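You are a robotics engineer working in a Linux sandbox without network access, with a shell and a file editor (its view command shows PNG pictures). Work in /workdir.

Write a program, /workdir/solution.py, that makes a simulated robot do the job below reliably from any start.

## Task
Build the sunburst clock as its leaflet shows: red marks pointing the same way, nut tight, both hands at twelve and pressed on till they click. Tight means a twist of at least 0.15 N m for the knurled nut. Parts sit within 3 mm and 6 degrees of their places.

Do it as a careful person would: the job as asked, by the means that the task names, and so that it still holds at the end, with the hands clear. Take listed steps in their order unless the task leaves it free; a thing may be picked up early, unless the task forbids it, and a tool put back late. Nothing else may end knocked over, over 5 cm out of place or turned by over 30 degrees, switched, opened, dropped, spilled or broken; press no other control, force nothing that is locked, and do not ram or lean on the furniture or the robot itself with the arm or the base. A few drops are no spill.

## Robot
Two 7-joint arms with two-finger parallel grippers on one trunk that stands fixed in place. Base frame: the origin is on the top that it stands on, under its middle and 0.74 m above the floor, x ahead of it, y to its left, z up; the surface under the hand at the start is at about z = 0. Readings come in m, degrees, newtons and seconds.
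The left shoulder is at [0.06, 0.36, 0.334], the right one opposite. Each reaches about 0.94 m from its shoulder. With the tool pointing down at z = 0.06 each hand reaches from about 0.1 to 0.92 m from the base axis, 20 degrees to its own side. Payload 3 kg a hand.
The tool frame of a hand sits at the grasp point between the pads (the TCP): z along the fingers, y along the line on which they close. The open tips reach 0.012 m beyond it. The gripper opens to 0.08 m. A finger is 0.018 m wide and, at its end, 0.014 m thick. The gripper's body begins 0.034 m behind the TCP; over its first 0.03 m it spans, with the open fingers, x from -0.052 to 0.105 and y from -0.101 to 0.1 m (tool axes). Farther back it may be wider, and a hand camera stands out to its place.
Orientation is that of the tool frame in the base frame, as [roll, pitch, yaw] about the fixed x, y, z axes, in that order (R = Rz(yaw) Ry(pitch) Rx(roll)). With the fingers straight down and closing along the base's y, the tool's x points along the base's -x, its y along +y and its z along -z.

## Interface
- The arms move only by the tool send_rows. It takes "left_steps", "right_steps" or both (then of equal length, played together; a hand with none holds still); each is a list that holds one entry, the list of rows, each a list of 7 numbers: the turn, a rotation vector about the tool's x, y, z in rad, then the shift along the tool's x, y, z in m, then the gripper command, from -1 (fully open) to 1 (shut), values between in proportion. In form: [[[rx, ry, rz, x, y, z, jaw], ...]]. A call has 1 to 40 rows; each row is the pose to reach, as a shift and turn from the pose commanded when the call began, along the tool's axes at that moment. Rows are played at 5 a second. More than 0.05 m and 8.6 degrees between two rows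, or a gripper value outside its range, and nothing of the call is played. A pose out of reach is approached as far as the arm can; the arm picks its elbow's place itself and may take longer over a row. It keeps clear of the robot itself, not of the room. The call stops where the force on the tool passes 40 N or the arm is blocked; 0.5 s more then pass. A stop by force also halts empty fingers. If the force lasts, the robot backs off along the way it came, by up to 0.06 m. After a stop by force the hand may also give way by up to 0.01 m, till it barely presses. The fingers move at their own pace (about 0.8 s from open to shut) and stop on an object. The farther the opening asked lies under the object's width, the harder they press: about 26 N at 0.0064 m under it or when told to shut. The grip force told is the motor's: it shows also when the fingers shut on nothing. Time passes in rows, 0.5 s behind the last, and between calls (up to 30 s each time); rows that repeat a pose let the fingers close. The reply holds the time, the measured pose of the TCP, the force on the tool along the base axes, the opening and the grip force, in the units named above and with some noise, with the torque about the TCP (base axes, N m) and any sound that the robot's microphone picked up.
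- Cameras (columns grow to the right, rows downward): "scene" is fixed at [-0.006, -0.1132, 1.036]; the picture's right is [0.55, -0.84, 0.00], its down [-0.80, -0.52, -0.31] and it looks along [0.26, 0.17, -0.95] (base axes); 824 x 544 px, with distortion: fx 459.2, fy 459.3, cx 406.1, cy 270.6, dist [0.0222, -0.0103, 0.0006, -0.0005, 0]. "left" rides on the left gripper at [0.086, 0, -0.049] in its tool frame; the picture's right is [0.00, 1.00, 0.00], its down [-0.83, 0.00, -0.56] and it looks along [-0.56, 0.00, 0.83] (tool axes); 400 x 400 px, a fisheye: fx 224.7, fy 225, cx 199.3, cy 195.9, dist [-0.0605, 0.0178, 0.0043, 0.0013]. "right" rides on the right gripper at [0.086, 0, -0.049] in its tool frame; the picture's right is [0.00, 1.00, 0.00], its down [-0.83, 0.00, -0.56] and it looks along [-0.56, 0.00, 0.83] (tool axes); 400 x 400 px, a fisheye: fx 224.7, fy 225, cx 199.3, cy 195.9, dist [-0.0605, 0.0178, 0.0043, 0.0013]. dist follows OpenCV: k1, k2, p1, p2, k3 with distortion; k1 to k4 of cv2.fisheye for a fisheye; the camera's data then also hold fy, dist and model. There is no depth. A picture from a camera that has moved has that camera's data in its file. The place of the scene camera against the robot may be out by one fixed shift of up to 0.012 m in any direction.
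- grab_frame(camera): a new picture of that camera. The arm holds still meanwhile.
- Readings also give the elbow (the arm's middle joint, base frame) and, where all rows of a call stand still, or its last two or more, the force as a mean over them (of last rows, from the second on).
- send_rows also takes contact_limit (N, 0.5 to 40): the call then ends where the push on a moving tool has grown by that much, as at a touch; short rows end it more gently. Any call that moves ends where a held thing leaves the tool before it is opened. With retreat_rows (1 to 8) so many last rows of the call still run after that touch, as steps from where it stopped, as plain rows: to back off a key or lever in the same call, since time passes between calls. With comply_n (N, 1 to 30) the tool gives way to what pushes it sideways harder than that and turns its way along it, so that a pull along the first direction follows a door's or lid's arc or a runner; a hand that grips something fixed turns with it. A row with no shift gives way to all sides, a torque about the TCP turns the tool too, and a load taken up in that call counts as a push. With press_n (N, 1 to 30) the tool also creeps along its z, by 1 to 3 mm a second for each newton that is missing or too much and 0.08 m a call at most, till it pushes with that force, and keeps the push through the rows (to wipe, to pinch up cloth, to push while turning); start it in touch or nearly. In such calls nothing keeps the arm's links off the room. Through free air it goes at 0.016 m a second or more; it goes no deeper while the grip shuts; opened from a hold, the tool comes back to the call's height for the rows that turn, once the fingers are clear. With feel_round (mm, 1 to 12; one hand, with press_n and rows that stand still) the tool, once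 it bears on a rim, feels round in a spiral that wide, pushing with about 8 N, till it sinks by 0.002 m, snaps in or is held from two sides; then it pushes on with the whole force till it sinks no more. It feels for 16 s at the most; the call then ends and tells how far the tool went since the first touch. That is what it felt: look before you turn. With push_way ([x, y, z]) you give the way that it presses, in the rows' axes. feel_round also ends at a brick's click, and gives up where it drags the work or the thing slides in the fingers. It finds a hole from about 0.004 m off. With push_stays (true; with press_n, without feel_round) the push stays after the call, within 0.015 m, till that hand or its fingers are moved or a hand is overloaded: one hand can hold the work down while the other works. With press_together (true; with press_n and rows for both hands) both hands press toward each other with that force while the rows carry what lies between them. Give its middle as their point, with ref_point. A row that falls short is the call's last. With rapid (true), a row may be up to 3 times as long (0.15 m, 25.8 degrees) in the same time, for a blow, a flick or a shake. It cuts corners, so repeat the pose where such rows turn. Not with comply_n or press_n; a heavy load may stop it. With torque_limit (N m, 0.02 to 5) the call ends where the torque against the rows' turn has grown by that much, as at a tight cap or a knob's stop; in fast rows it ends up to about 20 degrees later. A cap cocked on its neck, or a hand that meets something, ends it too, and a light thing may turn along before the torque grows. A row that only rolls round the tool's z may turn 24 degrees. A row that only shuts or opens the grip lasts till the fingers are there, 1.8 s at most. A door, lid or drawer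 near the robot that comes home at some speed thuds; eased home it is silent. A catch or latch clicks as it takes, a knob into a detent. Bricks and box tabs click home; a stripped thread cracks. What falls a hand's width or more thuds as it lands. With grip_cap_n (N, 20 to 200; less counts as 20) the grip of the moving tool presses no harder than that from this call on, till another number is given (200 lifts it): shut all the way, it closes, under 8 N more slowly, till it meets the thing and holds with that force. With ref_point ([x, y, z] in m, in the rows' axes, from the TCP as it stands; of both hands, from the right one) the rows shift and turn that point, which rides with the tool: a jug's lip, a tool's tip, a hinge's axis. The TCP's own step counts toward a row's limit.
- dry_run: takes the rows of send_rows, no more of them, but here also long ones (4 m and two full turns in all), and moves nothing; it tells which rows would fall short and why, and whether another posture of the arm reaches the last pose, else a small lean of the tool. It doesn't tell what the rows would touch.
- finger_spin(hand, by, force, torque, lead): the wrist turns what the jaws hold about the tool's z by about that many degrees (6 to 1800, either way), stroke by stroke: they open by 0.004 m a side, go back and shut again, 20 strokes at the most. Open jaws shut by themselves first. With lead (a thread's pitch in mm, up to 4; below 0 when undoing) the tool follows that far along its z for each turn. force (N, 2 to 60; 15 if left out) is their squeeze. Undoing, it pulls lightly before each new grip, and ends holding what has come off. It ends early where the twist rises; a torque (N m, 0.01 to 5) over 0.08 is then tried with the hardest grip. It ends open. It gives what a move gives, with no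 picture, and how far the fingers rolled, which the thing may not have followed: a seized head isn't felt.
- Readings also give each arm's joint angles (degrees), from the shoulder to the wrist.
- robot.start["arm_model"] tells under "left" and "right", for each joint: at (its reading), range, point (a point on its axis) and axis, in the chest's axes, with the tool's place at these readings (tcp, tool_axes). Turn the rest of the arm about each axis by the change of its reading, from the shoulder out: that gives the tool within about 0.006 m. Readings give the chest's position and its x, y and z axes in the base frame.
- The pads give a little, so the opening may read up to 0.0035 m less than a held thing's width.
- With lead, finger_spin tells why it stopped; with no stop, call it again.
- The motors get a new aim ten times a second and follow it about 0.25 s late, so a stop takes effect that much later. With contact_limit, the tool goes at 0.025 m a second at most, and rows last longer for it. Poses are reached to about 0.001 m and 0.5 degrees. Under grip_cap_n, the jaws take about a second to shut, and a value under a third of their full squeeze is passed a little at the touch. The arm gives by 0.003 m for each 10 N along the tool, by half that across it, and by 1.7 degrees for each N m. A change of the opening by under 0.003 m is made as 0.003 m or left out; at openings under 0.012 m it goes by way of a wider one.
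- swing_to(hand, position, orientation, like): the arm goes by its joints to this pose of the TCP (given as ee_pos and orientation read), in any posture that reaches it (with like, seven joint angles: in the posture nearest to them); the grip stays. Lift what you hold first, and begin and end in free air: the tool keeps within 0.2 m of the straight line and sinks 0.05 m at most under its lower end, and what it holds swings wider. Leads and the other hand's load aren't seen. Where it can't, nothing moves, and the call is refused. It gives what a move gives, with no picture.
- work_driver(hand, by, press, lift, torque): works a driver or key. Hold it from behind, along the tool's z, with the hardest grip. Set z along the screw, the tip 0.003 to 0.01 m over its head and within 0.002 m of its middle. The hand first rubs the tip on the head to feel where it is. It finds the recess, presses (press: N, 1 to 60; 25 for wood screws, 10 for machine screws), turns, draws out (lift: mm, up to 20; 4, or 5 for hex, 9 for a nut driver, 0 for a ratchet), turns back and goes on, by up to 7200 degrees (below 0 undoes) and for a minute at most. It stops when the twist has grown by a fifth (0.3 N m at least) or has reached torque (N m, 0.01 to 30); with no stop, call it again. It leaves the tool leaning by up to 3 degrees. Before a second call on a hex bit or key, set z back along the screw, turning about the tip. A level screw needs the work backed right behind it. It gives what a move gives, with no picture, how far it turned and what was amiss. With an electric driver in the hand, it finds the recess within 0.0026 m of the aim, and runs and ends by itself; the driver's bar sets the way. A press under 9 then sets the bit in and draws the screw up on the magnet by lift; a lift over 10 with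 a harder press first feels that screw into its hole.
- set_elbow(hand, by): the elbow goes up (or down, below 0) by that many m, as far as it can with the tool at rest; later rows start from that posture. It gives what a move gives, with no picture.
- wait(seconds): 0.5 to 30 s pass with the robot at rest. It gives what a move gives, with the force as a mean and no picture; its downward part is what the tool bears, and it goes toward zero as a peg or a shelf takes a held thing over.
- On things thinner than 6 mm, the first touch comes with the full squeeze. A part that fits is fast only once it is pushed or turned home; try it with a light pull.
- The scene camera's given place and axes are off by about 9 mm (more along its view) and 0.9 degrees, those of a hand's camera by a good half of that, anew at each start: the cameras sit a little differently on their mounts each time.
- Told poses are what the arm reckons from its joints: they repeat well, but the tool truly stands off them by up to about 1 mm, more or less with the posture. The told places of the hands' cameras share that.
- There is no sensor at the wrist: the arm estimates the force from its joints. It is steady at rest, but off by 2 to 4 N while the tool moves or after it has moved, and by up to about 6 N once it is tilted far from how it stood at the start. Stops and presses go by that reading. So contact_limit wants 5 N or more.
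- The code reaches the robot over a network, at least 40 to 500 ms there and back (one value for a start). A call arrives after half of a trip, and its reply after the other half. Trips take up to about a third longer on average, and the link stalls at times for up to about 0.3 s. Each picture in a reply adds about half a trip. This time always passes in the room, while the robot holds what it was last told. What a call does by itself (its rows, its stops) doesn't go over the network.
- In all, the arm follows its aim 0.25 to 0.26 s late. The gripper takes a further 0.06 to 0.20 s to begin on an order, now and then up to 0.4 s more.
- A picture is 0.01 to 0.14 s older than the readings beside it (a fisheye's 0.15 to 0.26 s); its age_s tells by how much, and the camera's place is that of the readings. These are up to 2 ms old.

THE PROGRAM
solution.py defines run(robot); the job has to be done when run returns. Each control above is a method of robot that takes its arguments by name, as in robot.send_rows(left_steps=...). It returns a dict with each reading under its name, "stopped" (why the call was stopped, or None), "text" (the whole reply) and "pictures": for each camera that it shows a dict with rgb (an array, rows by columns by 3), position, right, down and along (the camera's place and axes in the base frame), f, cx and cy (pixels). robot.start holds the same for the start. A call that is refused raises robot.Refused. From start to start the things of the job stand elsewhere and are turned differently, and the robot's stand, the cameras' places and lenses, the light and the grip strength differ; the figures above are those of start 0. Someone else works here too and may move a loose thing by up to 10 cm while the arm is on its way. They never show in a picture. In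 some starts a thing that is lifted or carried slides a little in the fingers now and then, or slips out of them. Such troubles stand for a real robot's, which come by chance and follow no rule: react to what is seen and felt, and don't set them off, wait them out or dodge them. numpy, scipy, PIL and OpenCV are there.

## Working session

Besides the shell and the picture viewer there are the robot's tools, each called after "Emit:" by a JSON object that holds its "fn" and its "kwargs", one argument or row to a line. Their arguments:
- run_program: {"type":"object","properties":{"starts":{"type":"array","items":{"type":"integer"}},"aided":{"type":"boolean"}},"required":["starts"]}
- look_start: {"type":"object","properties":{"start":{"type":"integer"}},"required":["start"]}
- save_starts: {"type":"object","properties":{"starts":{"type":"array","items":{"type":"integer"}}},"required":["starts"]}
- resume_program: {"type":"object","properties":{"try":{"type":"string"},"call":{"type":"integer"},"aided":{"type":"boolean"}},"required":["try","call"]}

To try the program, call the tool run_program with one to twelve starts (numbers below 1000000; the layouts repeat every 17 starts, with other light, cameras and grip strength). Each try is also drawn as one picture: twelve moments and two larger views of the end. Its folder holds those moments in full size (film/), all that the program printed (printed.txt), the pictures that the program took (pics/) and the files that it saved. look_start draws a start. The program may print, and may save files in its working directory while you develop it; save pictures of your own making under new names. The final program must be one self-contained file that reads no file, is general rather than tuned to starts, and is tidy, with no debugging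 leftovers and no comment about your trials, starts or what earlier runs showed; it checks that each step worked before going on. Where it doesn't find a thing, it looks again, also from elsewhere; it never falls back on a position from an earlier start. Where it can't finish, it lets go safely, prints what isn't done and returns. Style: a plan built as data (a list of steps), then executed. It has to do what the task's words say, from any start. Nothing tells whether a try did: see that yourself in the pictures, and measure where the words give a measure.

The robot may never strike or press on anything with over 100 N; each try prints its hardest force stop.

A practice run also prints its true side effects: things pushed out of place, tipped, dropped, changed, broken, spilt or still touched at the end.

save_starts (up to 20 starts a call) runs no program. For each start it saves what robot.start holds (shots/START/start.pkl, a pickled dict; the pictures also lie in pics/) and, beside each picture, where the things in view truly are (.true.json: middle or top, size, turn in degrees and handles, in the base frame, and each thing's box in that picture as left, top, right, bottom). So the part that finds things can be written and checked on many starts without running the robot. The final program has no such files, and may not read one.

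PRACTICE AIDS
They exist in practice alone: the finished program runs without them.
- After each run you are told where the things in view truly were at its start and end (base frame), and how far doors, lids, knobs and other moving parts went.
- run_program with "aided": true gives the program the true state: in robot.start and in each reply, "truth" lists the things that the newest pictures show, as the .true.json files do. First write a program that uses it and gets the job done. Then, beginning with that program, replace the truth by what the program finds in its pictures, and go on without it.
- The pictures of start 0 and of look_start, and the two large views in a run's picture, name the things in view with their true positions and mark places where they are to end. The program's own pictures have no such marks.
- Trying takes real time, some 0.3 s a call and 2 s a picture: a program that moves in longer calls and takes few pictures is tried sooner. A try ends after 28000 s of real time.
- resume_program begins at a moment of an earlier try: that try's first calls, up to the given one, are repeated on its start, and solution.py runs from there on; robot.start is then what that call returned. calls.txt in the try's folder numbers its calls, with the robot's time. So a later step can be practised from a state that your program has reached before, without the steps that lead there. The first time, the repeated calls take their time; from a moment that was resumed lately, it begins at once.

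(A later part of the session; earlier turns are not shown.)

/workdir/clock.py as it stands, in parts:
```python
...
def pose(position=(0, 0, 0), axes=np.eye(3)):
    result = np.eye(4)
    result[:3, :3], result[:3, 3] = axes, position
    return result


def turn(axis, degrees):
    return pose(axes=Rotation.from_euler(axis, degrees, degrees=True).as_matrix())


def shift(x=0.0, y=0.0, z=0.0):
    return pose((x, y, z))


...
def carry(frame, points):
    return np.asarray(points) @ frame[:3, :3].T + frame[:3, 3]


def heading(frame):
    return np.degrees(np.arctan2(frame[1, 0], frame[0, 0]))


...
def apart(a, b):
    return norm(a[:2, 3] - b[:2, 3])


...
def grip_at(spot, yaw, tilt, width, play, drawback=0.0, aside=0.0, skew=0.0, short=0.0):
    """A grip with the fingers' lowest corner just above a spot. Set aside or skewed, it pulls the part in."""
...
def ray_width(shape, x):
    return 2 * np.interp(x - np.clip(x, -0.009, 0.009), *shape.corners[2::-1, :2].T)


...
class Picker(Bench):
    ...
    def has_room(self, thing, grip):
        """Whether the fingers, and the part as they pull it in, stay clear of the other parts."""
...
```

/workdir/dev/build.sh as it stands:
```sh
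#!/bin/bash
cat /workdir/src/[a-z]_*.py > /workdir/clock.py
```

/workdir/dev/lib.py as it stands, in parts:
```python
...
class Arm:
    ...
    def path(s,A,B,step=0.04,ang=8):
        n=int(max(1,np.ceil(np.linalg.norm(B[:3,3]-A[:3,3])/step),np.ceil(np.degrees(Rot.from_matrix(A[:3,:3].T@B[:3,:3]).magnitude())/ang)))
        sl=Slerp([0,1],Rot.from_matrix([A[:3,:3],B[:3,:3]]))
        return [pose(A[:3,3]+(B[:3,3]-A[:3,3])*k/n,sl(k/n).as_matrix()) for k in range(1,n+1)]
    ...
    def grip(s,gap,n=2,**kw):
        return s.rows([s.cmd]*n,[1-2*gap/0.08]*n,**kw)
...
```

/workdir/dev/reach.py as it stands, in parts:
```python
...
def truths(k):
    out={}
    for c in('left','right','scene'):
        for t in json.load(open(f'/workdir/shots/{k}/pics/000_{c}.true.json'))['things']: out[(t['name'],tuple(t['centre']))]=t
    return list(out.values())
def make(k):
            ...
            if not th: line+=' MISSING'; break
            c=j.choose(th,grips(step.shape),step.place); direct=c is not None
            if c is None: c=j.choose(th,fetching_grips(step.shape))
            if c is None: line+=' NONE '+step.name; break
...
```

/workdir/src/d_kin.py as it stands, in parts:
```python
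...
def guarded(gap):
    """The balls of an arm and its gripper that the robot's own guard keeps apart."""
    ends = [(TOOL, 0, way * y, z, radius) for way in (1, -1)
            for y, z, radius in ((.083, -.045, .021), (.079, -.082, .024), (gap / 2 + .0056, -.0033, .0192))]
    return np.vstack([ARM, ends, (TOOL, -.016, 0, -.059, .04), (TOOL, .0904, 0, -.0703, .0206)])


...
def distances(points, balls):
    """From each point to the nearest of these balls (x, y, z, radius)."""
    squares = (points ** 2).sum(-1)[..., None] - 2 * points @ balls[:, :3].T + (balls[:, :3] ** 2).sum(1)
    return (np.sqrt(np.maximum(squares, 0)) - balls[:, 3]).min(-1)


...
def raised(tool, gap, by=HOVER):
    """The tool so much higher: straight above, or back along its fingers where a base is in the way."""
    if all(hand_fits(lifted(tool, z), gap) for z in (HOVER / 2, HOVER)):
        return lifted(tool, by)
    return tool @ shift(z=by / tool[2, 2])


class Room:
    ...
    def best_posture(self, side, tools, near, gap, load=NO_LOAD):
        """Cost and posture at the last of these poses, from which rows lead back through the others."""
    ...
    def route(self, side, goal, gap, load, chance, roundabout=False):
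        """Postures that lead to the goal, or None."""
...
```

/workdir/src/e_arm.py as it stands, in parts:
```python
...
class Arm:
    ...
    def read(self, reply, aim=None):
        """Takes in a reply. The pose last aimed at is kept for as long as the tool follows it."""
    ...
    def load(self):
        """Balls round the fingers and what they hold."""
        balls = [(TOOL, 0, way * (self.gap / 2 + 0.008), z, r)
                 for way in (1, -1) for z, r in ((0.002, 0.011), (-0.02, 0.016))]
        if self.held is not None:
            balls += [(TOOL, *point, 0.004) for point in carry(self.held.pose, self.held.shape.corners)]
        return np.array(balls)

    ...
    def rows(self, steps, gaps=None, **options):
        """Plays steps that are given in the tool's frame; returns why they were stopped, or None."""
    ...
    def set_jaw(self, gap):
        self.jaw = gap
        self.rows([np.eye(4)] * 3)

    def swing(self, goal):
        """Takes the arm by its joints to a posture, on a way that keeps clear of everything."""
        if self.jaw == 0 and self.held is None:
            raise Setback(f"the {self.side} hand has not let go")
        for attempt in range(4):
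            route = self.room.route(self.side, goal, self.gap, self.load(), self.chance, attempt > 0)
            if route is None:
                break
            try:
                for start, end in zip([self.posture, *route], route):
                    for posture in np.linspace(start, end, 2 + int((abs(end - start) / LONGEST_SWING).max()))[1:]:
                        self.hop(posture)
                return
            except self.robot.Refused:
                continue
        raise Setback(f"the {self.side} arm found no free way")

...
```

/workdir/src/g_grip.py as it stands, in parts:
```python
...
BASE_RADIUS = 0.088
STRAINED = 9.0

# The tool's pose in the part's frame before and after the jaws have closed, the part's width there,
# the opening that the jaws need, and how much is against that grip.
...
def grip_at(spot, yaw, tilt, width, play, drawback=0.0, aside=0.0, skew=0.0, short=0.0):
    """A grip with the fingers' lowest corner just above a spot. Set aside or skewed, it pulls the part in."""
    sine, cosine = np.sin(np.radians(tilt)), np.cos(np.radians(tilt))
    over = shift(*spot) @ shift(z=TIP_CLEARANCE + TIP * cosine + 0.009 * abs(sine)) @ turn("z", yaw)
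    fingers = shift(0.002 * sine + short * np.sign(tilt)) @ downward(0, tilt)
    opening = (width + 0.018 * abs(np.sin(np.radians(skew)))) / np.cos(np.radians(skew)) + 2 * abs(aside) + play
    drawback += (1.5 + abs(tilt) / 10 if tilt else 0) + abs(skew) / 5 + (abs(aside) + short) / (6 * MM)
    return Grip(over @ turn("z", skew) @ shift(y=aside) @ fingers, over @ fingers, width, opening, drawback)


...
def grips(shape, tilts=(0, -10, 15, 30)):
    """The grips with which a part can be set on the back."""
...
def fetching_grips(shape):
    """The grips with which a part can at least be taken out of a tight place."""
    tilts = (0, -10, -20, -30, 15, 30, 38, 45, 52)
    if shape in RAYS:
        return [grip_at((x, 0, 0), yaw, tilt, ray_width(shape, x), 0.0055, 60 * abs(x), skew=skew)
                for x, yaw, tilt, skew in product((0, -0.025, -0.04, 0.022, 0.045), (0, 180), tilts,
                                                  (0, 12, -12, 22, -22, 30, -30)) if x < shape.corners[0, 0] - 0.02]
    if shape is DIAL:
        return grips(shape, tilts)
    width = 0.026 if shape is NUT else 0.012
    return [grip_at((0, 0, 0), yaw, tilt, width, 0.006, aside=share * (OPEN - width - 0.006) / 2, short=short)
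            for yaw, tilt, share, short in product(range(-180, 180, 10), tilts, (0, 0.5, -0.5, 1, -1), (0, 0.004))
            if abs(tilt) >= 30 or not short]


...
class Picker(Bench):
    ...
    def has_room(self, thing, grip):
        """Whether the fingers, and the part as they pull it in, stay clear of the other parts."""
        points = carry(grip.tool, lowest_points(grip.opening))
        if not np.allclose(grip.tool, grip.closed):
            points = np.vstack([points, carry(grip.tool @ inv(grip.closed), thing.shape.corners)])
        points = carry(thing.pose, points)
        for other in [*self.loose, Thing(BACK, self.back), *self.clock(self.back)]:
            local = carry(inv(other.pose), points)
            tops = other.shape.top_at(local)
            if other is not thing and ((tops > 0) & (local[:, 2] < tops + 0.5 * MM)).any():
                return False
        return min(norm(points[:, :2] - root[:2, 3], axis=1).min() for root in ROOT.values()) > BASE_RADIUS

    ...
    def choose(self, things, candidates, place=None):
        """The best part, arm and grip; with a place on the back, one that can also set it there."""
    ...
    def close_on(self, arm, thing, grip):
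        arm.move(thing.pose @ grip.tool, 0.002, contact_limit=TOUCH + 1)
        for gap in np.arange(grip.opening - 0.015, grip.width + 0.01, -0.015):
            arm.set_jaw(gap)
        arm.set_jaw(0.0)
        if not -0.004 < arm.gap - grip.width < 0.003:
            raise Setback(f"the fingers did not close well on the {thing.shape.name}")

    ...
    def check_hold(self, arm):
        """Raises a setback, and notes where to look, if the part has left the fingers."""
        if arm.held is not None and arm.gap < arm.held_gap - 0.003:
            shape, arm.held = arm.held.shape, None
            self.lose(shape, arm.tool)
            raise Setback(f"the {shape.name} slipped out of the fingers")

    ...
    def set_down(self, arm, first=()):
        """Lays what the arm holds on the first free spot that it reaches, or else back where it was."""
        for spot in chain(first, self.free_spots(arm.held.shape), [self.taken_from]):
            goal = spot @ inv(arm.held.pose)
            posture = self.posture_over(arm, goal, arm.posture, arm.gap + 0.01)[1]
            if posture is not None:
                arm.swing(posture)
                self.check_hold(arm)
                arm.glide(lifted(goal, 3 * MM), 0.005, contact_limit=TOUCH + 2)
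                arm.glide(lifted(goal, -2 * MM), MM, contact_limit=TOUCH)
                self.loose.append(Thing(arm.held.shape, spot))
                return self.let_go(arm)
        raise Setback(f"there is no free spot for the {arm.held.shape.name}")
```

```bash
cd /workdir/dev; cat > /tmp/x.py <<'EOF'
import sys; sys.path.insert(0,'/workdir/dev')
from reach import *
for k in range(17):
    j=make(k); T=truths(k)
    try: T=get(k)['truth']+[t for s in get(k)['shots'] for t in s['truth']]+T
    except Exception: pass
    S={t['name']:t for t in T}; L=j.room.leaflet
    f=lambda n: (np.round(carry(inv(L),S[n]['centre'])[:2]*1e3)) if n in S else None
    print(k,round(heading(L)),'star',f('star'),'block',f('peg block'),'tier',f('medium tree tier'),'rest',f('ray rest'),S['ray rest']['yaw'],'clutter',np.round(carry(inv(L),j.room.clutter[:3,3])[:2]*1e3), S['star']['centre'] if 'star' in S else '')
for n in('star','peg block','medium tree tier','yellow peg light','ray rest'): print({k:v for k,v in S.get(n,{}).items() if k!='box'})
EOF
python3 /tmp/x.py
```

```text
0 2 star [-215.  473.] block None tier [-56. 603.] rest [-129.  332.] -89.0 clutter [-125.  429.] [0.19, 0.4, 0.035]
1 0 star [-278.  445.] block None tier None rest [-157.  308.] -81.0 clutter [-170.  406.] [0.24, 0.55, 0.035]
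2 0 star [-288.  460.] block [-288.  535.] tier [-132.  595.] rest [-200.  320.] -88.0 clutter [-201.  417.] [0.29, 0.45, 0.035]
3 0 star [-288.  460.] block [-288.  535.] tier None rest [-221.  304.] -77.0 clutter [-240.  400.] [0.29, 0.5, 0.035]
4 0 star [-281.  484.] block None tier [-126.  619.] rest [-121.  318.] -99.0 clutter [-103.  414.] [0.19, 0.4, 0.035]
5 -1 star [-281.  411.] block [-282.  486.] tier [-128.  549.] rest [-251.  240.] -98.0 clutter [-236.  336.] [0.29, 0.5, 0.035]
6 1 star [-265.  453.] block None tier [-107.  586.] rest [-169.  319.] -78.0 clutter [-186.  415.] [0.29, 0.5, 0.035]
7 -1 star [-277.  470.] block None tier [-124.  607.] rest [-128.  321.] -74.0 clutter [-154.  416.] [0.29, 0.4, 0.035]
8 -2 star [-296.  449.] block None tier [-146.  589.] rest [-130.  295.] -92.0 clutter [-127.  393.] [0.29, 0.4, 0.035]
9 3 star [-240.  511.] block None tier [-78. 638.] rest [-116.  350.] -101.0 clutter [-91. 445.] [0.24, 0.5, 0.035]
10 0 star [-288.  460.] block None tier [-132.  595.] rest [-222.  322.] -80.0 clutter [-236.  420.] [0.29, 0.5, 0.035]
11 0 star [-282.  485.] block None tier [-127.  620.] rest [-105.  320.] -76.0 clutter [-126.  416.] [0.24, 0.45, 0.035]
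12 1 star [-267.  472.] block [-266.  547.] tier [-110.  605.] rest [-229.  346.] -73.0 clutter [-253.  440.] [0.24, 0.15, 0.035]
13 -1 star [-289.  513.] block None tier [-136.  651.] rest [-192.  372.] -77.0 clutter [-213.  468.] [0.29, 0.4, 0.035]
14 9 star [-149.  629.] block None tier [ 25. 738.] rest [-83. 444.] -107.0 clutter [-39. 531.] [0.29, 0.4, 0.035]
15 0 star [-282.  501.] block [-282.  576.] tier [-127.  636.] rest [-215.  372.] -82.0 clutter [-226.  470.] [0.24, 0.45, 0.035]
16 0 star [-288.  460.] block None tier [-132.  595.] rest [-266.  287.] -89.0 clutter [-265.  385.] [0.29, 0.35, 0.035]
{'name': 'star', 'centre': [0.29, 0.35, 0.035], 'size': [0.044, 0.014, 0.057], 'yaw': -90.0, 'tilt': 0, 'foot_top_z': [0.006, 0.063]}
{}
{'name': 'medium tree tier', 'centre': [0.445, 0.485, 0.031], 'size': [0.126, 0.126, 0.061], 'yaw': -108.0, 'tilt': 0, 'foot_top_z': [0.0, 0.061]}
{'name': 'yellow peg light', 'centre': [0.309, 0.397, 0.025], 'size': [0.012, 0.012, 0.038], 'yaw': -150.0, 'tilt': 0, 'foot_top_z': [0.006, 0.044]}
{'name': 'ray rest', 'centre': [0.311, 0.177, 0.005], 'size': [0.06, 0.28, 0.01], 'yaw': -89.0, 'tilt': 0, 'foot_top_z': [0.0, 0.01]}
```

```bash
cd /workdir/dev; cat > g5.py <<'EOF'
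from reach import *
j=make(5); ray=min((t for t in j.loose if t.shape in RAYS),key=lambda t:apart(t.pose,ROOT['left']))
j.loose=[t for t in j.loose if t is ray or t.shape is not BROWN_RAY]
def space(T,gap):
    hand=guarded(gap)[BALL_LINK==TOOL]; return (distances(carry(T,hand[:,1:4]),BASES)-hand[:,4]).min()*1e3-3
for alone in(0,1):
  if alone: j.loose=[t for t in j.loose if t is ray or t.shape is not TEAL_RAY]
  print('alone',alone); n=0
  for ln in(0,15):
   for sk in(0,12,22,30,38):
    res=[]
    for x,yaw,tilt,s,l,aside in product((0,-.025,-.04,.022,.045,.052),(0,180),(-30,-20,0,15,30,38,45),(1,-1)[:1+bool(sk)],(1,-1)[:1+bool(ln)],(0,.012,-.012,.022,-.022)[:1+4*alone]):
        g=grip_at((x,0,0),yaw,tilt,ray_width(ray.shape,x),.0055,skew=sk*s,aside=aside)
        if g.opening>.08: continue
        R=shift(x,0,.004)@turn('x',l*ln)@shift(-x,0,-.004); T=ray.pose@R@g.tool
        if space(T,g.opening)>3 and j.has_room(ray,g):
            c=[min(j.room.best_posture(sd,[T,raised(T,g.opening)],PARKED[0],g.opening)[0] for j.room.postures[SIDES[1-SIDES.index(sd)]] in PARKED[:3]) for sd in SIDES]
            res.append((round(min(c),1),'rl'[np.argmin(c)],round(space(T,g.opening)),x,yaw,tilt,sk*s,ln*l,aside))
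    print('  lean',ln,'skew',sk,len(res),[tuple(map(lambda v: v if isinstance(v,str) else float(v),r)) for r in sorted(res)[:3]])
EOF
python3 g5.py
```

```text
alone 0
  lean 0 skew 0 0 []
  lean 0 skew 12 6 [(inf, 'r', 7.0, 0.045, 0.0, 38.0, -12.0, 0.0, 0.0), (inf, 'r', 8.0, 0.052, 0.0, 30.0, -12.0, 0.0, 0.0), (inf, 'r', 8.0, 0.052, 180.0, -30.0, -12.0, 0.0, 0.0)]
  lean 0 skew 22 11 [(inf, 'r', 6.0, 0.045, 0.0, 30.0, -22.0, 0.0, 0.0), (inf, 'r', 8.0, 0.022, 0.0, 45.0, -22.0, 0.0, 0.0), (inf, 'r', 8.0, 0.052, 0.0, 30.0, -22.0, 0.0, 0.0)]
  lean 0 skew 30 6 [(3.3, 'r', 8.0, -0.04, 180.0, 45.0, 30.0, 0.0, 0.0), (3.4, 'r', 3.0, -0.04, 180.0, 38.0, 30.0, 0.0, 0.0), (inf, 'r', 13.0, 0.045, 0.0, 38.0, -30.0, 0.0, 0.0)]
  lean 0 skew 38 3 [(3.0, 'r', 13.0, -0.04, 180.0, 45.0, 38.0, 0.0, 0.0), (3.2, 'r', 4.0, -0.04, 180.0, 38.0, 38.0, 0.0, 0.0), (inf, 'r', 10.0, -0.04, 0.0, -30.0, 38.0, 0.0, 0.0)]
  lean 15 skew 0 1 [(inf, 'r', 5.0, 0.052, 0.0, 45.0, 0.0, 15.0, 0.0)]
  lean 15 skew 12 12 [(inf, 'r', 5.0, 0.045, 180.0, -20.0, -12.0, 15.0, 0.0), (inf, 'r', 6.0, 0.052, 180.0, -30.0, -12.0, -15.0, 0.0), (inf, 'r', 7.0, 0.052, 0.0, 15.0, -12.0, 15.0, 0.0)]
  lean 15 skew 22 20 [(3.0, 'l', 4.0, -0.04, 180.0, 45.0, 22.0, 15.0, 0.0), (inf, 'r', 4.0, 0.045, 180.0, 0.0, -22.0, 15.0, 0.0), (inf, 'r', 5.0, 0.052, 180.0, -20.0, -22.0, -15.0, 0.0)]
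  lean 15 skew 30 12 [(2.6, 'l', 13.0, -0.04, 180.0, 38.0, 30.0, 15.0, 0.0), (2.7, 'l', 6.0, -0.025, 180.0, 45.0, 30.0, 15.0, 0.0), (2.8, 'r', 8.0, -0.04, 180.0, 30.0, 30.0, 15.0, 0.0)]
  lean 15 skew 38 6 [(2.3, 'l', 19.0, -0.04, 180.0, 38.0, 38.0, 15.0, 0.0), (2.4, 'l', 20.0, -0.04, 180.0, 45.0, 38.0, 15.0, 0.0), (inf, 'r', 5.0, -0.025, 0.0, 38.0, -38.0, 15.0, 0.0)]
alone 1
  lean 0 skew 0 4 [(inf, 'r', 5.0, 0.045, 0.0, 45.0, 0.0, 0.0, -0.022), (inf, 'r', 5.0, 0.052, 0.0, 45.0, 0.0, 0.0, -0.012), (inf, 'r', 7.0, 0.052, 0.0, 38.0, 0.0, 0.0, -0.022)]
  lean 0 skew 12 34 [(inf, 'r', 3.0, 0.052, 0.0, 30.0, -12.0, 0.0, 0.012), (inf, 'r', 3.0, 0.052, 0.0, 38.0, -12.0, 0.0, 0.022), (inf, 'r', 4.0, 0.045, 0.0, 38.0, -12.0, 0.0, 0.012)]
  lean 0 skew 22 47 [(3.8, 'r', 4.0, -0.04, 180.0, 45.0, 22.0, 0.0, 0.022), (inf, 'r', 4.0, 0.022, 0.0, 45.0, -22.0, 0.0, 0.012), (inf, 'r', 6.0, 0.022, 0.0, 38.0, -22.0, 0.0, -0.012)]
  lean 0 skew 30 38 [(3.1, 'r', 6.0, -0.04, 180.0, 38.0, 30.0, 0.0, 0.012), (3.3, 'r', 8.0, -0.04, 180.0, 45.0, 30.0, 0.0, 0.0), (3.3, 'r', 11.0, -0.04, 180.0, 45.0, 30.0, 0.0, 0.012)]
  lean 0 skew 38 34 [(2.4, 'r', 14.0, -0.04, 180.0, 38.0, 38.0, 0.0, 0.012), (2.8, 'r', 17.0, -0.04, 180.0, 45.0, 38.0, 0.0, 0.012), (2.9, 'r', 4.0, -0.04, 0.0, -20.0, 38.0, 0.0, -0.012)]
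  lean 15 skew 0 22 [(inf, 'r', 3.0, 0.045, 0.0, 45.0, 0.0, -15.0, -0.022), (inf, 'r', 3.0, 0.045, 180.0, -20.0, 0.0, 15.0, 0.022), (inf, 'r', 4.0, 0.045, 0.0, 38.0, 0.0, 15.0, -0.012)]
  lean 15 skew 12 69 [(inf, 'r', 3.0, 0.052, 0.0, 38.0, 12.0, 15.0, -0.022), (inf, 'r', 3.0, 0.052, 180.0, -20.0, -12.0, -15.0, 0.022), (inf, 'r', 4.0, 0.052, 0.0, 30.0, -12.0, -15.0, -0.022)]
  lean 15 skew 22 91 [(2.7, 'l', 11.0, -0.04, 180.0, 38.0, 22.0, 15.0, 0.022), (3.0, 'l', 4.0, -0.04, 180.0, 45.0, 22.0, 15.0, 0.0), (3.0, 'r', 7.0, -0.04, 180.0, 30.0, 22.0, 15.0, 0.022)]
  lean 15 skew 30 74 [(2.4, 'l', 11.0, -0.025, 180.0, 45.0, 30.0, 15.0, 0.012), (2.4, 'l', 16.0, -0.04, 180.0, 38.0, 30.0, 15.0, 0.012), (2.5, 'l', 18.0, -0.04, 180.0, 45.0, 30.0, 15.0, 0.012)]
  lean 15 skew 38 63 [(2.0, 'l', 19.0, -0.04, 180.0, 38.0, 38.0, 15.0, 0.012), (2.1, 'l', 14.0, -0.025, 180.0, 45.0, 38.0, 15.0, 0.012), (2.1, 'l', 20.0, -0.04, 180.0, 45.0, 38.0, 15.0, 0.012)]
```

```bash
cd /workdir; python3 - <<'EOF'
p='src/g_grip.py'; s=open(p).read()
s=s.replace('''                for x, yaw, tilt, skew in product((0, -0.025, -0.04, 0.022, 0.045), (0, 180), tilts,
                                                  (0, 12, -12, 22, -22, 30, -30)) if x < shape.corners[0, 0] - 0.02]''','''                for x, yaw, tilt, skew in product((0, -0.025, -0.04, 0.022, 0.045), (0, 180), tilts[:-1], SKEWS)
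                if x < shape.corners[0, 0] - 0.02]''')
s=s.replace("STRAINED = 9.0\n","STRAINED = 9.0\nSKEWS = (0, 12, -12, 22, -22, 30, -30, 38, -38)\n")
s=s.replace('''        for gap in np.arange(grip.opening - 0.015, grip.width + 0.01, -0.015):
            arm.set_jaw(gap)
''','''        if not np.allclose(grip.tool, grip.closed):
            gaps = list(np.arange(grip.opening, grip.width, -0.0035))
            arm.rows([np.eye(4)] * len(gaps), gaps)
''')
open(p,'w').write(s)
p='dev/reach.py'; s=open(p).read()
s=s.replace("c=j.choose(th,grips(step.shape),step.place); direct=c is not None\n            if c is None: c=j.choose(th,fetching_grips(step.shape))","""c=d=j.choose(th,grips(step.shape),step.place)
            if d is None or (d.cost>STRAINED and stage==0):
                e=j.choose(th,fetching_grips(step.shape))
                if e and (d is None or e.cost+4<d.cost): c=e
            direct=c is d""")
open(p,'w').write(s)
EOF
bash dev/build.sh; cd dev; export OMP_NUM_THREADS=1; (python3 reach.py 4 0 1 9 > r1.txt 2>&1 & python3 reach.py 5 15 10 6 > r2.txt 2>&1; wait); cat r1.txt r2.txt; grep -n "614\.\|61[0-9]\.[0-9] s" ../runs/023_start4/calls.txt; grep "==" ../runs/023_start4/log.txt
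```

```text
4:  b:3.0l-50/12 b:2.8r-50/22 b:3.1r-50/11 t:1.9r-50/12 t:1.8r-50/12 t:2.2r-50/13 dial:2.0r-50/22 nut :2.9l-50/22 hour(F t52 sk0 as16 x-4 ->[ 382. -277.]):13.9r-50/12 hour:2.6r-50/32 minu:6.2r-50/33 6s
0:  b:3.4r-50/21 b:2.1r-50/12 b:7.6r45/12 t:1.9r-50/21 t:2.4r-50/13 t:6.4r5/22 dial:3.3l-50/21 nut :3.3l45/11 hour:6.0l-50/21 minu(F t30 sk0 as0 x1 ->[ 284. -364.]):7.4l-50/2X minu:4.7l5/23 10s
1:  b:2.6l-50/12 b:4.1l-50/33 b(F t10 sk12 as0 x45 ->[432.14 428.11]):11.9l-50/23 b:3.8l-50/23 t:1.6l-50/33 t:4.5l-50/23 t:4.7l-50/23 dial:1.8l-50/11 nut :1.5l-50/11 hour:1.6l-50/12 minu(F t20 sk0 as0 x0 ->[ 409. -141.]):6.1l-50/13 minu:1.6l-50/21 7s
9:  b:2.6l-50/12 b:4.3l-50/33 b:11.0r5/22 t:1.5l-50/13 t:4.5r-50/23 t:4.6r5/32 dial:1.3r-50/21 nut :1.6r-50/11 hour:3.6l-50/21 minu:4.0l-50/11 7s
5:  b:3.2l-50/12 b:4.5l-50/33 b(F t38 sk30 as1 x-41 ->[389.37 320.03]):18.1r-50/12 b:2.8r-50/22 t:2.8l-50/12 t:3.9r-50/22 t(F t0 sk30 as0 x0 ->[435.84 313.96]):10.3r45/22 t:1.7l-50/11 dial:2.3r-50/11 nut :2.4r-50/22 hour:3.1l-50/11 minu:3.7l45/11 7s
15:  b:4.0l-50/12 b:5.0r45/22 b(F t30 sk0 as0 x-41 ->[379.04 334.09]):9.1r-50/33 b:3.1r-50/22 t:2.9r-50/23 t:4.0r-50/12 t:6.4r-50/12 dial:1.5r-50/22 nut :2.6l-50/31 hour:2.7l-50/11 minu:5.6l45/11 7s
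10:  b:2.9l-50/12 b:3.9l-50/33 b:10.4r-50/11 t:2.7l-50/12 t:3.5l-50/22 t:5.0l-50/33 dial:1.8l-50/12 nut :1.3l-50/11 hour:1.9l-50/12 minu:4.7l45/11 6s
6:  b:2.6l-50/12 b:3.7l-50/23 b:6.1r45/22 t:1.6l-50/12 t:2.8l-50/22 t:4.2l-50/33 dial:1.8l-50/11 nut :1.5l-50/11 hour:5.0l-50/21 minu:9.4l45/12 7s
380:380 611.3 s send_rows
381:381 612.7 s send_rows
382:382 614.5 s send_rows
383:383 616.0 s swing_to
384:384 618.1 s swing_to
== 0 parts found call 0 t=0 real=0
== 1 long brown ray at 12 call 52 t=65.1 real=118
== 2 long brown ray at 4 call 80 t=130.1 real=160
== 3 long brown ray at 8 call 114 t=175.9 real=197
== 4 short teal ray at 2 call 141 t=207.7 real=226
== 5 short teal ray at 6 call 167 t=239.8 real=251
== 6 short teal ray at 10 call 193 t=271.2 real=278
== 7 dial on, red marks the same way call 221 t=304.9 real=309
== 8 nut on its thread call 247 t=344.7 real=355
== 9 nut tight call 284 t=401.4 real=415
== 10 hour hand at twelve call 382 t=614.5 real=1083
== end call 489 t=753.7 real=1160
```

```bash
cd /workdir; python3 - <<'EOF'
p='src/g_grip.py'; s=open(p).read()
s=s.replace("abs(skew) / 5 +","abs(skew) / 3 +")
s=s.replace('''            if posture is not None:
                arm.swing(posture)
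                self.check_hold(arm)''','''            if posture is not None and arm.route(posture):
                arm.swing(posture)
                self.check_hold(arm)''')
open(p,'w').write(s)
p='src/e_arm.py'; s=open(p).read()
s=s.replace('''    def swing(self, goal):''','''    def route(self, goal, roundabout=False):
        return self.room.route(self.side, goal, self.gap, self.load(), self.chance, roundabout)

    def swing(self, goal):''')
s=s.replace("route = self.room.route(self.side, goal, self.gap, self.load(), self.chance, attempt > 0)","route = self.route(goal, attempt > 0)")
open(p,'w').write(s)
EOF
bash dev/build.sh
cat > solution.py <<'EOF'
import sys; sys.path[:0]=['/workdir','/workdir/dev']
import spy
def run(robot): spy.run(robot,'/workdir/runs/023_start4/state9.pkl',10)
EOF
```

```text
(no output)
```

Emit:
{"fn": "resume_program", "kwargs": {
  "try": "023_start4",
  "call": 382,
  "aided": true
}}

```text
start 4: the program ran to its end; ended at 963 s after 223 calls; force stops 0; side effects: none; picture: runs/030_start4/film.png
truly, at the start (base frame, m): clock back middle [0.301, -0.004, 0.028], turned 174.0 degrees; long brown ray middle [0.239, 0.26, 0.014], turned 79.0 degrees; long brown ray middle [0.331, 0.246, 0.014], turned 81.0 degrees; long brown ray middle [0.423, 0.232, 0.014], turned 83.0 degrees; short teal ray middle [0.282, 0.239, 0.014], turned 79.0 degrees; short teal ray middle [0.375, 0.225, 0.014], turned 81.0 degrees; short teal ray middle [0.468, 0.211, 0.014], turned 83.0 degrees; clock dial middle [0.382, -0.277, 0.007], turned -78.0 degrees; knurled nut middle [0.09, -0.115, 0.005], turned 69.0 degrees; short hour hand middle [0.033, -0.252, 0.005], turned 112.0 degrees; long minute hand middle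 [0.271, -0.383, 0.005], turned -70.0 degrees; clock leaflet middle [0.568, -0.084, 0.133], turned -90.0 degrees; ray rest middle [0.35, 0.234, 0.005], turned -99.0 degrees; medium tree tier middle [0.345, 0.535, 0.031], turned -108.0 degrees; star middle [0.19, 0.4, 0.035], turned -90.0 degrees; yellow peg light middle [0.209, 0.447, 0.025], turned -150.0 degrees
truly, at the end (base frame, m): clock back middle [0.301, -0.007, 0.028], turned 174.0 degrees; long brown ray middle [0.387, 0.042, 0.022], turned 24.0 degrees; long brown ray middle [0.226, 0.058, 0.022], turned 144.0 degrees; long brown ray middle [0.293, -0.089, 0.022], turned -96.0 degrees; short teal ray middle [0.229, -0.029, 0.022], turned -156.0 degrees; short teal ray middle [0.309, 0.083, 0.022], turned 84.0 degrees; short teal ray middle [0.366, -0.043, 0.022], turned -36.0 degrees; clock dial middle [0.301, 0.004, 0.032], turned 174.0 degrees; knurled nut middle [0.302, 0.004, 0.033], turned -72.0 degrees; short hour hand middle [0.3, -0.01, 0.044], turned 174.0 degrees; long minute hand middle [0.299, -0.018, 0.053], turned 174.0 degrees; tree leaflet middle [0.574, 0.68, 0.133], turned -90.0 degrees; tree base middle [0.235, 0.7, 0.026], turned -90.0 degrees; medium tree tier middle [0.345, 0.535, 0.031], turned -108.0 degrees; yellow peg light middle [0.209, 0.555, 0.025], turned 90.0 degrees
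hour hand at twelve: the hour hand is out of reach
hour hand at twelve: the hour hand is out of reach
hour hand at twelve: the hour hand is out of reach
hour hand at twelve: the hour hand is out of reach
done 278 s
```

```bash
cd /workdir; cut -c1-230 runs/030_start4/log.txt | grep -v "fit#.*seek " | head -150
```

```text
== 10 hour hand at twelve call 0 t=0 real=0
choice None
choice None
choice ('left', 'cost 3.4 drawback 0.3 yaw 15 tilt 0 x 0 open 23 parked -50.0', array([  36.,   23.,   46.,  142.,  -38.,   27., -148.]), array([  80.83, -104.97,   10.01]))
   fit#17 recognise hour hand q=0.00 n=56 d=[ 0.  0.  0.  0.  0. -0.] at=[  80.83 -104.97   10.01]
   fit#17 recognise minute hand q=0.00 n=70 d=[ 0.  0.  0.  0.  0. -0.] at=[  80.83 -104.97   10.01]
choice None
choice None
choice ('left', 'cost 2.7 drawback 0.3 yaw 15 tilt 0 x 0 open 23 parked -50.0', array([ 59.,  25.,  26., 130., -23.,  29.,  37.]), array([  86.97, -172.04,   10.03]))
   fit#45 recognise hour hand q=0.00 n=56 d=[ 0. -0.  0.  0.  0. -0.] at=[  86.97 -172.04   10.03]
   fit#45 recognise minute hand q=0.00 n=70 d=[ 0. -0.  0.  0.  0. -0.] at=[  86.97 -172.04   10.03]
choice None
choice None
choice ('left', 'cost 7.1 drawback 3.0 yaw 0 tilt 15 x -1 open 23 parked -50.0', array([ 55.,  33.,  41., 122., -30.,  51.,  18.]), array([   6.86, -145.81,    0.03]))
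   fit#70 recognise hour hand q=0.00 n=56 d=[0. 0. 0. 0. 0. 0.] at=[   6.86 -145.81    0.03]
   fit#70 recognise minute hand q=0.00 n=70 d=[0. 0. 0. 0. 0. 0.] at=[   6.86 -145.81    0.03]
   fit#70 recognise minute hand q=0.43 n=28 d=[ 2.17  2.83  0.07 -0.   -0.01 -1.32] at=[  21.44 -172.26    0.1 ]
   fit#70 recognise minute hand q=0.18 n=22 d=[ 1.41 -3.65  0.06  0.   -0.    2.27] at=[ -21.04 -170.12    0.09]
choice None
choice None
choice ('left', 'cost 5.8 drawback 2.5 yaw 0 tilt 10 x 0 open 23 parked -50.0', array([ 55.,  30.,  26., 125., -13.,  22., -37.]), array([ 130.67, -220.21,   10.03]))
   fit#103 recognise hour hand q=0.00 n=56 d=[ 0.  0.  0.  0.  0. -0.] at=[ 130.67 -220.21   10.03]
   fit#103 recognise minute hand q=0.00 n=70 d=[ 0.  0.  0.  0.  0. -0.] at=[ 130.67 -220.21   10.03]
choice None
choice ('right', 'cost 12.9 drawback 10.0 yaw 50 tilt 52 x 8 open 49 parked -50.0', array([ 45.,  13.,  35., 158.,   2.,  63.,  10.]), array([  45.89, -247.83,   -0.13]))
   fit#119 recognise hour hand q=0.89 n=55 d=[-1.44  0.81 -0.22  0.01 -0.01 -0.08] at=[  47.52 -248.03   -0.35]
   fit#119 recognise hour hand q=0.89 n=55 d=[-0.05  0.21 -0.19  0.01 -0.01 -0.77] at=[  47.52 -248.01   -0.32]
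   fit#119 recognise hour hand q=0.25 n=56 d=[-0.18 -0.94  0.04 -0.   -0.01  1.02] at=[  27.96 -254.78   -0.09]
   fit#119 recognise minute hand q=0.35 n=69 d=[-1.42  1.07 -0.05  0.    0.02 -0.81] at=[  47.61 -248.29   -0.19]
   fit#119 recognise minute hand q=0.39 n=69 d=[ 2.    1.13 -0.05  0.    0.02  0.38] at=[  47.55 -248.2    -0.19]
   fit#119 recognise minute hand q=0.27 n=70 d=[-2.17  0.79  0.01 -0.   -0.01 -2.7 ] at=[  25.75 -251.46   -0.12]
 #120 approach r {'contact_limit': 8.0} z=32.2 F=[-2.8, -4.1, -0.9] T=0.14 gap=0.0496/0.1 
   fit#122 approach hour hand q=0.96 n=56 d=[-0.43 -0.82 -0.    0.08 -0.04  0.14] at=[  47.61 -247.12   -0.35]
 #123 close_on r {'contact_limit': 7.0} z=16.5 F=[-3.0, -3.6, -1.6] T=0.1 gap=0.0496/0.0 
 #129 set_down r {'contact_limit': 8.0} z=19.5 F=[0.9, 1.2, -4.4] T=0.39 gap=0.0104/40.2 
 #130 set_down r {'contact_limit': 6.0} z=16.6 F=[0.7, 1.2, -4.5] T=0.28 gap=0.0104/40.0 ['stopped in row 6 (right hand): the force on the tool changed by as much as was asked; the commanded pose now l']
choice ('right', 'cost 2.9 drawback 0.0 yaw 0 tilt 0 x 0 open 23 parked -50.0', array([  10.,    3.,    4.,  167.,   -1.,   10., -165.]), array([ 383.09, -278.19,    0.  ]))
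   fit#139 recognise hour hand q=1.00 n=56 d=[ 0.33  1.09 -0.27  0.03  0.01  4.41] at=[ 383.42 -277.1    -0.27]
   fit#139 recognise hour hand q=1.00 n=56 d=[ 0.33 -0.39 -0.25  0.02  0.    4.38] at=[ 383.42 -277.08   -0.25]
   fit#139 recognise hour hand q=0.38 n=52 d=[ 2.17 -1.25  0.14  0.01 -0.05 -1.56] at=[ 404.77 -274.24    0.14]
   fit#139 recognise minute hand q=0.37 n=70 d=[ 0.41  1.1  -0.23  0.02  0.01  0.49] at=[ 383.49 -277.09   -0.23]
   fit#139 recognise minute hand q=0.33 n=70 d=[ 0.38 -0.48 -0.21  0.01  0.01 -0.17] at=[ 383.5  -277.15   -0.21]
   fit#139 recognise minute hand q=0.14 n=66 d=[ 0.1   0.87 -0.04 -0.01  0.01 -1.8 ] at=[ 407.05 -276.06   -0.04]
 #140 approach r {'contact_limit': 8.0} z=30.1 F=[-1.4, -0.1, -1.7] T=0.25 gap=0.0237/0.0 
   fit#142 approach hour hand q=0.96 n=56 d=[ 0.34  0.25  0.67 -0.01  0.1  -0.08] at=[ 383.74 -276.83    0.4 ]
 #143 feel_height r {'contact_limit': 7.0} z=16.9 F=[-2.1, 0.0, -1.6] T=0.14 gap=0.0237/0.0 
 #144 feel_height r {'contact_limit': 7.0} z=15.9 F=[-1.8, -0.4, -1.6] T=0.09 gap=0.0237/0.1 
 #145 feel_height r {'contact_limit': 6.0} z=12.1 F=[-1.5, -0.4, -0.8] T=0.32 gap=0.0237/0.0 ['stopped in row 9 (right hand): the force on the tool changed by as much as was asked; the commanded pose now l']
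 #146 feel_height r {'press_n': 4} z=12.1 F=[-3.0, -0.5, 4.8] T=0.35 gap=0.0237/0.0 
   fit#142 take hour hand q=0.94 n=112 d=[-0.39 -0.19  0.    0.01  0.01  0.22] at=[ 383.37 -277.04   -0.18]
 #148 close_on r {'contact_limit': 7.0} z=13.0 F=[-1.7, 0.5, -1.7] T=-0.03 gap=0.0237/0.0 
   fit#151 take hour hand q=0.63 n=54 d=[-0.52 -0.41  0.   -0.02  0.1  -0.17] at=[ 382.89 -277.49   -0.18]
   fit#156 fit_held hour hand q=0.91 n=55 d=[-0.59  0.1   0.02 -0.05  0.54 -0.28] at=[-1.46  0.22 12.98]
   fit#156 see_back clock back q=0.80 n=298 d=[ 1.53  1.03  0.03  0.14  0.04 -0.41] at=[302.26   3.9    0.41]
 #157 lower r {'contact_limit': 8.0} z=73.2 F=[-2.0, -0.8, -1.3] T=0.04 gap=0.0111/39.8 
   fit#159 fit_held hour hand q=0.91 n=54 d=[-0.11 -0.05  0.   -0.01 -0.06  0.21] at=[-1.57  0.27 12.98]
   fit#159 see_back clock back q=0.80 n=240 d=[-0.06 -0.03  0.34  0.05 -0.02  0.03] at=[302.24   3.96   0.75]
 #161 lower r {'contact_limit': 6.0} z=68.9 F=[-1.8, 0.5, -1.6] T=0.13 gap=0.0111/39.6 ['stopped in row 6 (right hand): the force on the tool changed by as much as was asked; the commanded pose now l']
   offset [ 0.14 -0.11 15.86 -0.32 -0.01  0.03]
 #162 lower r {'press_n': 8} z=61.5 F=[-4.3, -1.5, 8.3] T=0.13 gap=0.0111/40.1 
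   offset [ 0.3   0.21  8.46 -0.32 -0.01  0.03]
 #164 lower r {'press_n': 8, 'feel_round': 2.0} z=53.3 F=[-1.3, 0.0, -1.6] T=-0.06 gap=0.0111/40.3 ['the right tool went since the first touch: [-0.0006, 0.0015, -0.0081]', 'stopped in row 12 (right hand): it sank and bears again,
   offset [-1.   -0.36  0.25 -0.02 -0.21  0.14]
   fit#167 fit_held hour hand q=0.80 n=54 d=[-0.04 -0.13  0.01 -0.01  0.33  0.36] at=[-1.61  0.4  12.97]
   fit#167 see_back clock back q=0.81 n=186 d=[ 1.34 -0.3   0.17 -0.03  0.11  0.04] at=[301.81   2.65   0.92]
   offset [-2.47 -0.31 -0.02 -0.03  0.01  0.43]
 #169 press_home r {'press_n': 19} z=49.9 F=[-6.3, -4.3, 16.5] T=0.23 gap=0.0111/40.0 ['heard: snap']
   fit#174 see_back clock back q=0.79 n=218 d=[-0.13  0.28 -0.18  0.01 -0.1  -0.03] at=[302.1    2.75   0.74]
   fit#174 in_place hour hand q=0.82 n=56 d=[-1.12  0.05 -1.04 -0.1  -0.16 -0.52] at=[302.27   3.88  38.7 ]
== 11 minute hand at twelve call 174 t=896.6 real=215
choice ('right', 'cost 6.3 drawback 0.0 yaw 0 tilt 0 x 0 open 23 parked -50.0', array([  19.,    7.,  -35.,  162., -161.,  -13.,  -54.]), array([ 251.33, -391.65,    1.59]))
   fit#181 recognise minute hand q=0.97 n=70 d=[ 0.95 -0.21 -0.89  0.03 -0.    0.22] at=[ 252.29 -391.52    0.69]
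   fit#181 recognise minute hand q=0.96 n=70 d=[-0.42  0.29 -0.85  0.02 -0.   -0.87] at=[ 252.34 -391.53    0.74]
   fit#181 recognise minute hand q=0.23 n=66 d=[-1.07  1.45  0.04 -0.   -0.01 -3.56] at=[ 276.79 -383.7     1.63]
   fit#181 recognise hour hand q=0.36 n=56 d=[ 2.01 -0.29 -0.26 -0.02  0.02 -2.14] at=[ 253.32 -391.24    1.33]
   fit#181 recognise hour hand q=0.39 n=56 d=[ 0.57  0.2  -0.26 -0.03  0.02 -3.48] at=[ 253.3  -391.26    1.33]
   fit#181 recognise hour hand q=0.21 n=52 d=[ 2.83 -0.65  0.1   0.01 -0.03  1.73] at=[ 272.43 -384.14    1.69]
 #182 approach r {'contact_limit': 8.0} z=30.9 F=[-1.1, -0.9, -0.5] T=0.11 gap=0.0241/0.1 
   fit#184 approach minute hand q=0.97 n=70 d=[-1.46 -0.08 -0.65  0.02 -0.08  0.06] at=[ 250.95 -392.1     0.05]
 #185 feel_height r {'contact_limit': 7.0} z=16.8 F=[-1.9, -0.5, -1.1] T=0.16 gap=0.0241/0.0 
 #186 feel_height r {'contact_limit': 6.0} z=12.4 F=[-1.7, -0.5, -0.9] T=0.06 gap=0.0241/0.1 ['stopped in row 8 (right hand): the force on the tool changed by as much as was asked; the commanded pose now l']
 #187 feel_height r {'press_n': 4} z=12.3 F=[-1.7, -0.7, 3.0] T=0.09 gap=0.0241/0.0 
   fit#184 take minute hand q=0.87 n=140 d=[ 0.19  0.01 -0.    0.01 -0.01 -0.01] at=[ 251.12 -392.02    0.03]
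 #189 close_on r {'contact_limit': 7.0} z=12.4 F=[-1.5, -0.5, -1.1] T=0.06 gap=0.0241/0.0 
 #190 close_on r {'contact_limit': 7.0} z=14.0 F=[-1.8, -1.5, -1.7] T=0.06 gap=0.0241/0.1 
   fit#193 take minute hand q=0.99 n=68 d=[-0.98  0.04  0.   -0.06  0.16 -0.22] at=[ 250.19 -392.31    0.03]
 #196 swing_to REFUSED it found no way there; nothing moved
   fit#201 fit_held minute hand q=0.91 n=69 d=[-0.08  0.11 -0.   -0.01 -0.03 -0.03] at=[-1.13  0.16 13.81]
   fit#201 see_back clock back q=0.82 n=311 d=[ 0.03  0.1  -0.5   0.05  0.08 -0.11] at=[302.2    2.72   0.24]
 #202 lower r {'contact_limit': 8.0} z=74.4 F=[-1.6, -0.4, -0.9] T=0.13 gap=0.0111/40.0 
   fit#204 fit_held minute hand q=0.84 n=69 d=[-0.03 -0.05 -0.   -0.02 -0.24  0.06] at=[-1.16  0.21 13.82]
   fit#204 see_back clock back q=0.80 n=240 d=[-0.15  0.03  0.46 -0.02 -0.08  0.09] at=[302.25   2.86   0.71]
 #206 lower r {'contact_limit': 6.0} z=69.7 F=[-1.5, 0.4, -0.8] T=0.27 gap=0.0111/40.2 ['stopped in row 6 (right hand): the force on the tool changed by as much as was asked; the commanded pose now l']
   offset [ 0.49  0.87  6.93 -0.02 -0.03 -0.05]
 #207 lower r {'press_n': 8} z=69.7 F=[-1.4, -3.0, 10.0] T=0.25 gap=0.0111/40.4 
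   offset [ 0.24  0.34  6.93 -0.02 -0.03 -0.05]
 #209 lower r {'press_n': 8, 'feel_round': 2.0} z=63.3 F=[-1.5, -1.5, 2.3] T=0.03 gap=0.0111/40.3 ['the right tool went since the first touch: [-0.0003, 0.0017, -0.0065]', 'stopped in row 12 (right hand): it sank and bears again, 
   offset [-1.44 -0.23  1.63 -0.02  0.07  0.05]
   fit#212 fit_held minute hand q=0.74 n=68 d=[-0.47 -0.03  0.01 -0.06 -0.04  0.01] at=[-1.63  0.24 13.81]
   fit#212 see_back clock back q=0.82 n=215 d=[ 0.74 -0.15  0.11 -0.02  0.01  0.04] at=[302.03   2.14   0.82]
   offset [-2.72 -0.07  1.45 -0.02  0.01 -0.01]
 #214 press_home r {'press_n': 19} z=60.6 F=[-4.7, -5.6, 15.8] T=0.07 gap=0.0111/39.9 ['heard: snap']
   fit#219 see_back clock back q=0.82 n=217 d=[-0.18 -0.03 -0.08  0.02 -0.03 -0.01] at=[302.02   2.33   0.74]
   fit#219 in_place minute hand q=0.74 n=70 d=[-1.41  0.17 -0.31  0.27 -1.41 -0.13] at=[302.32   3.74  48.43]
== 12 hands clear call 219 t=955.3 real=275
== end call 223 t=962.9 real=278
```

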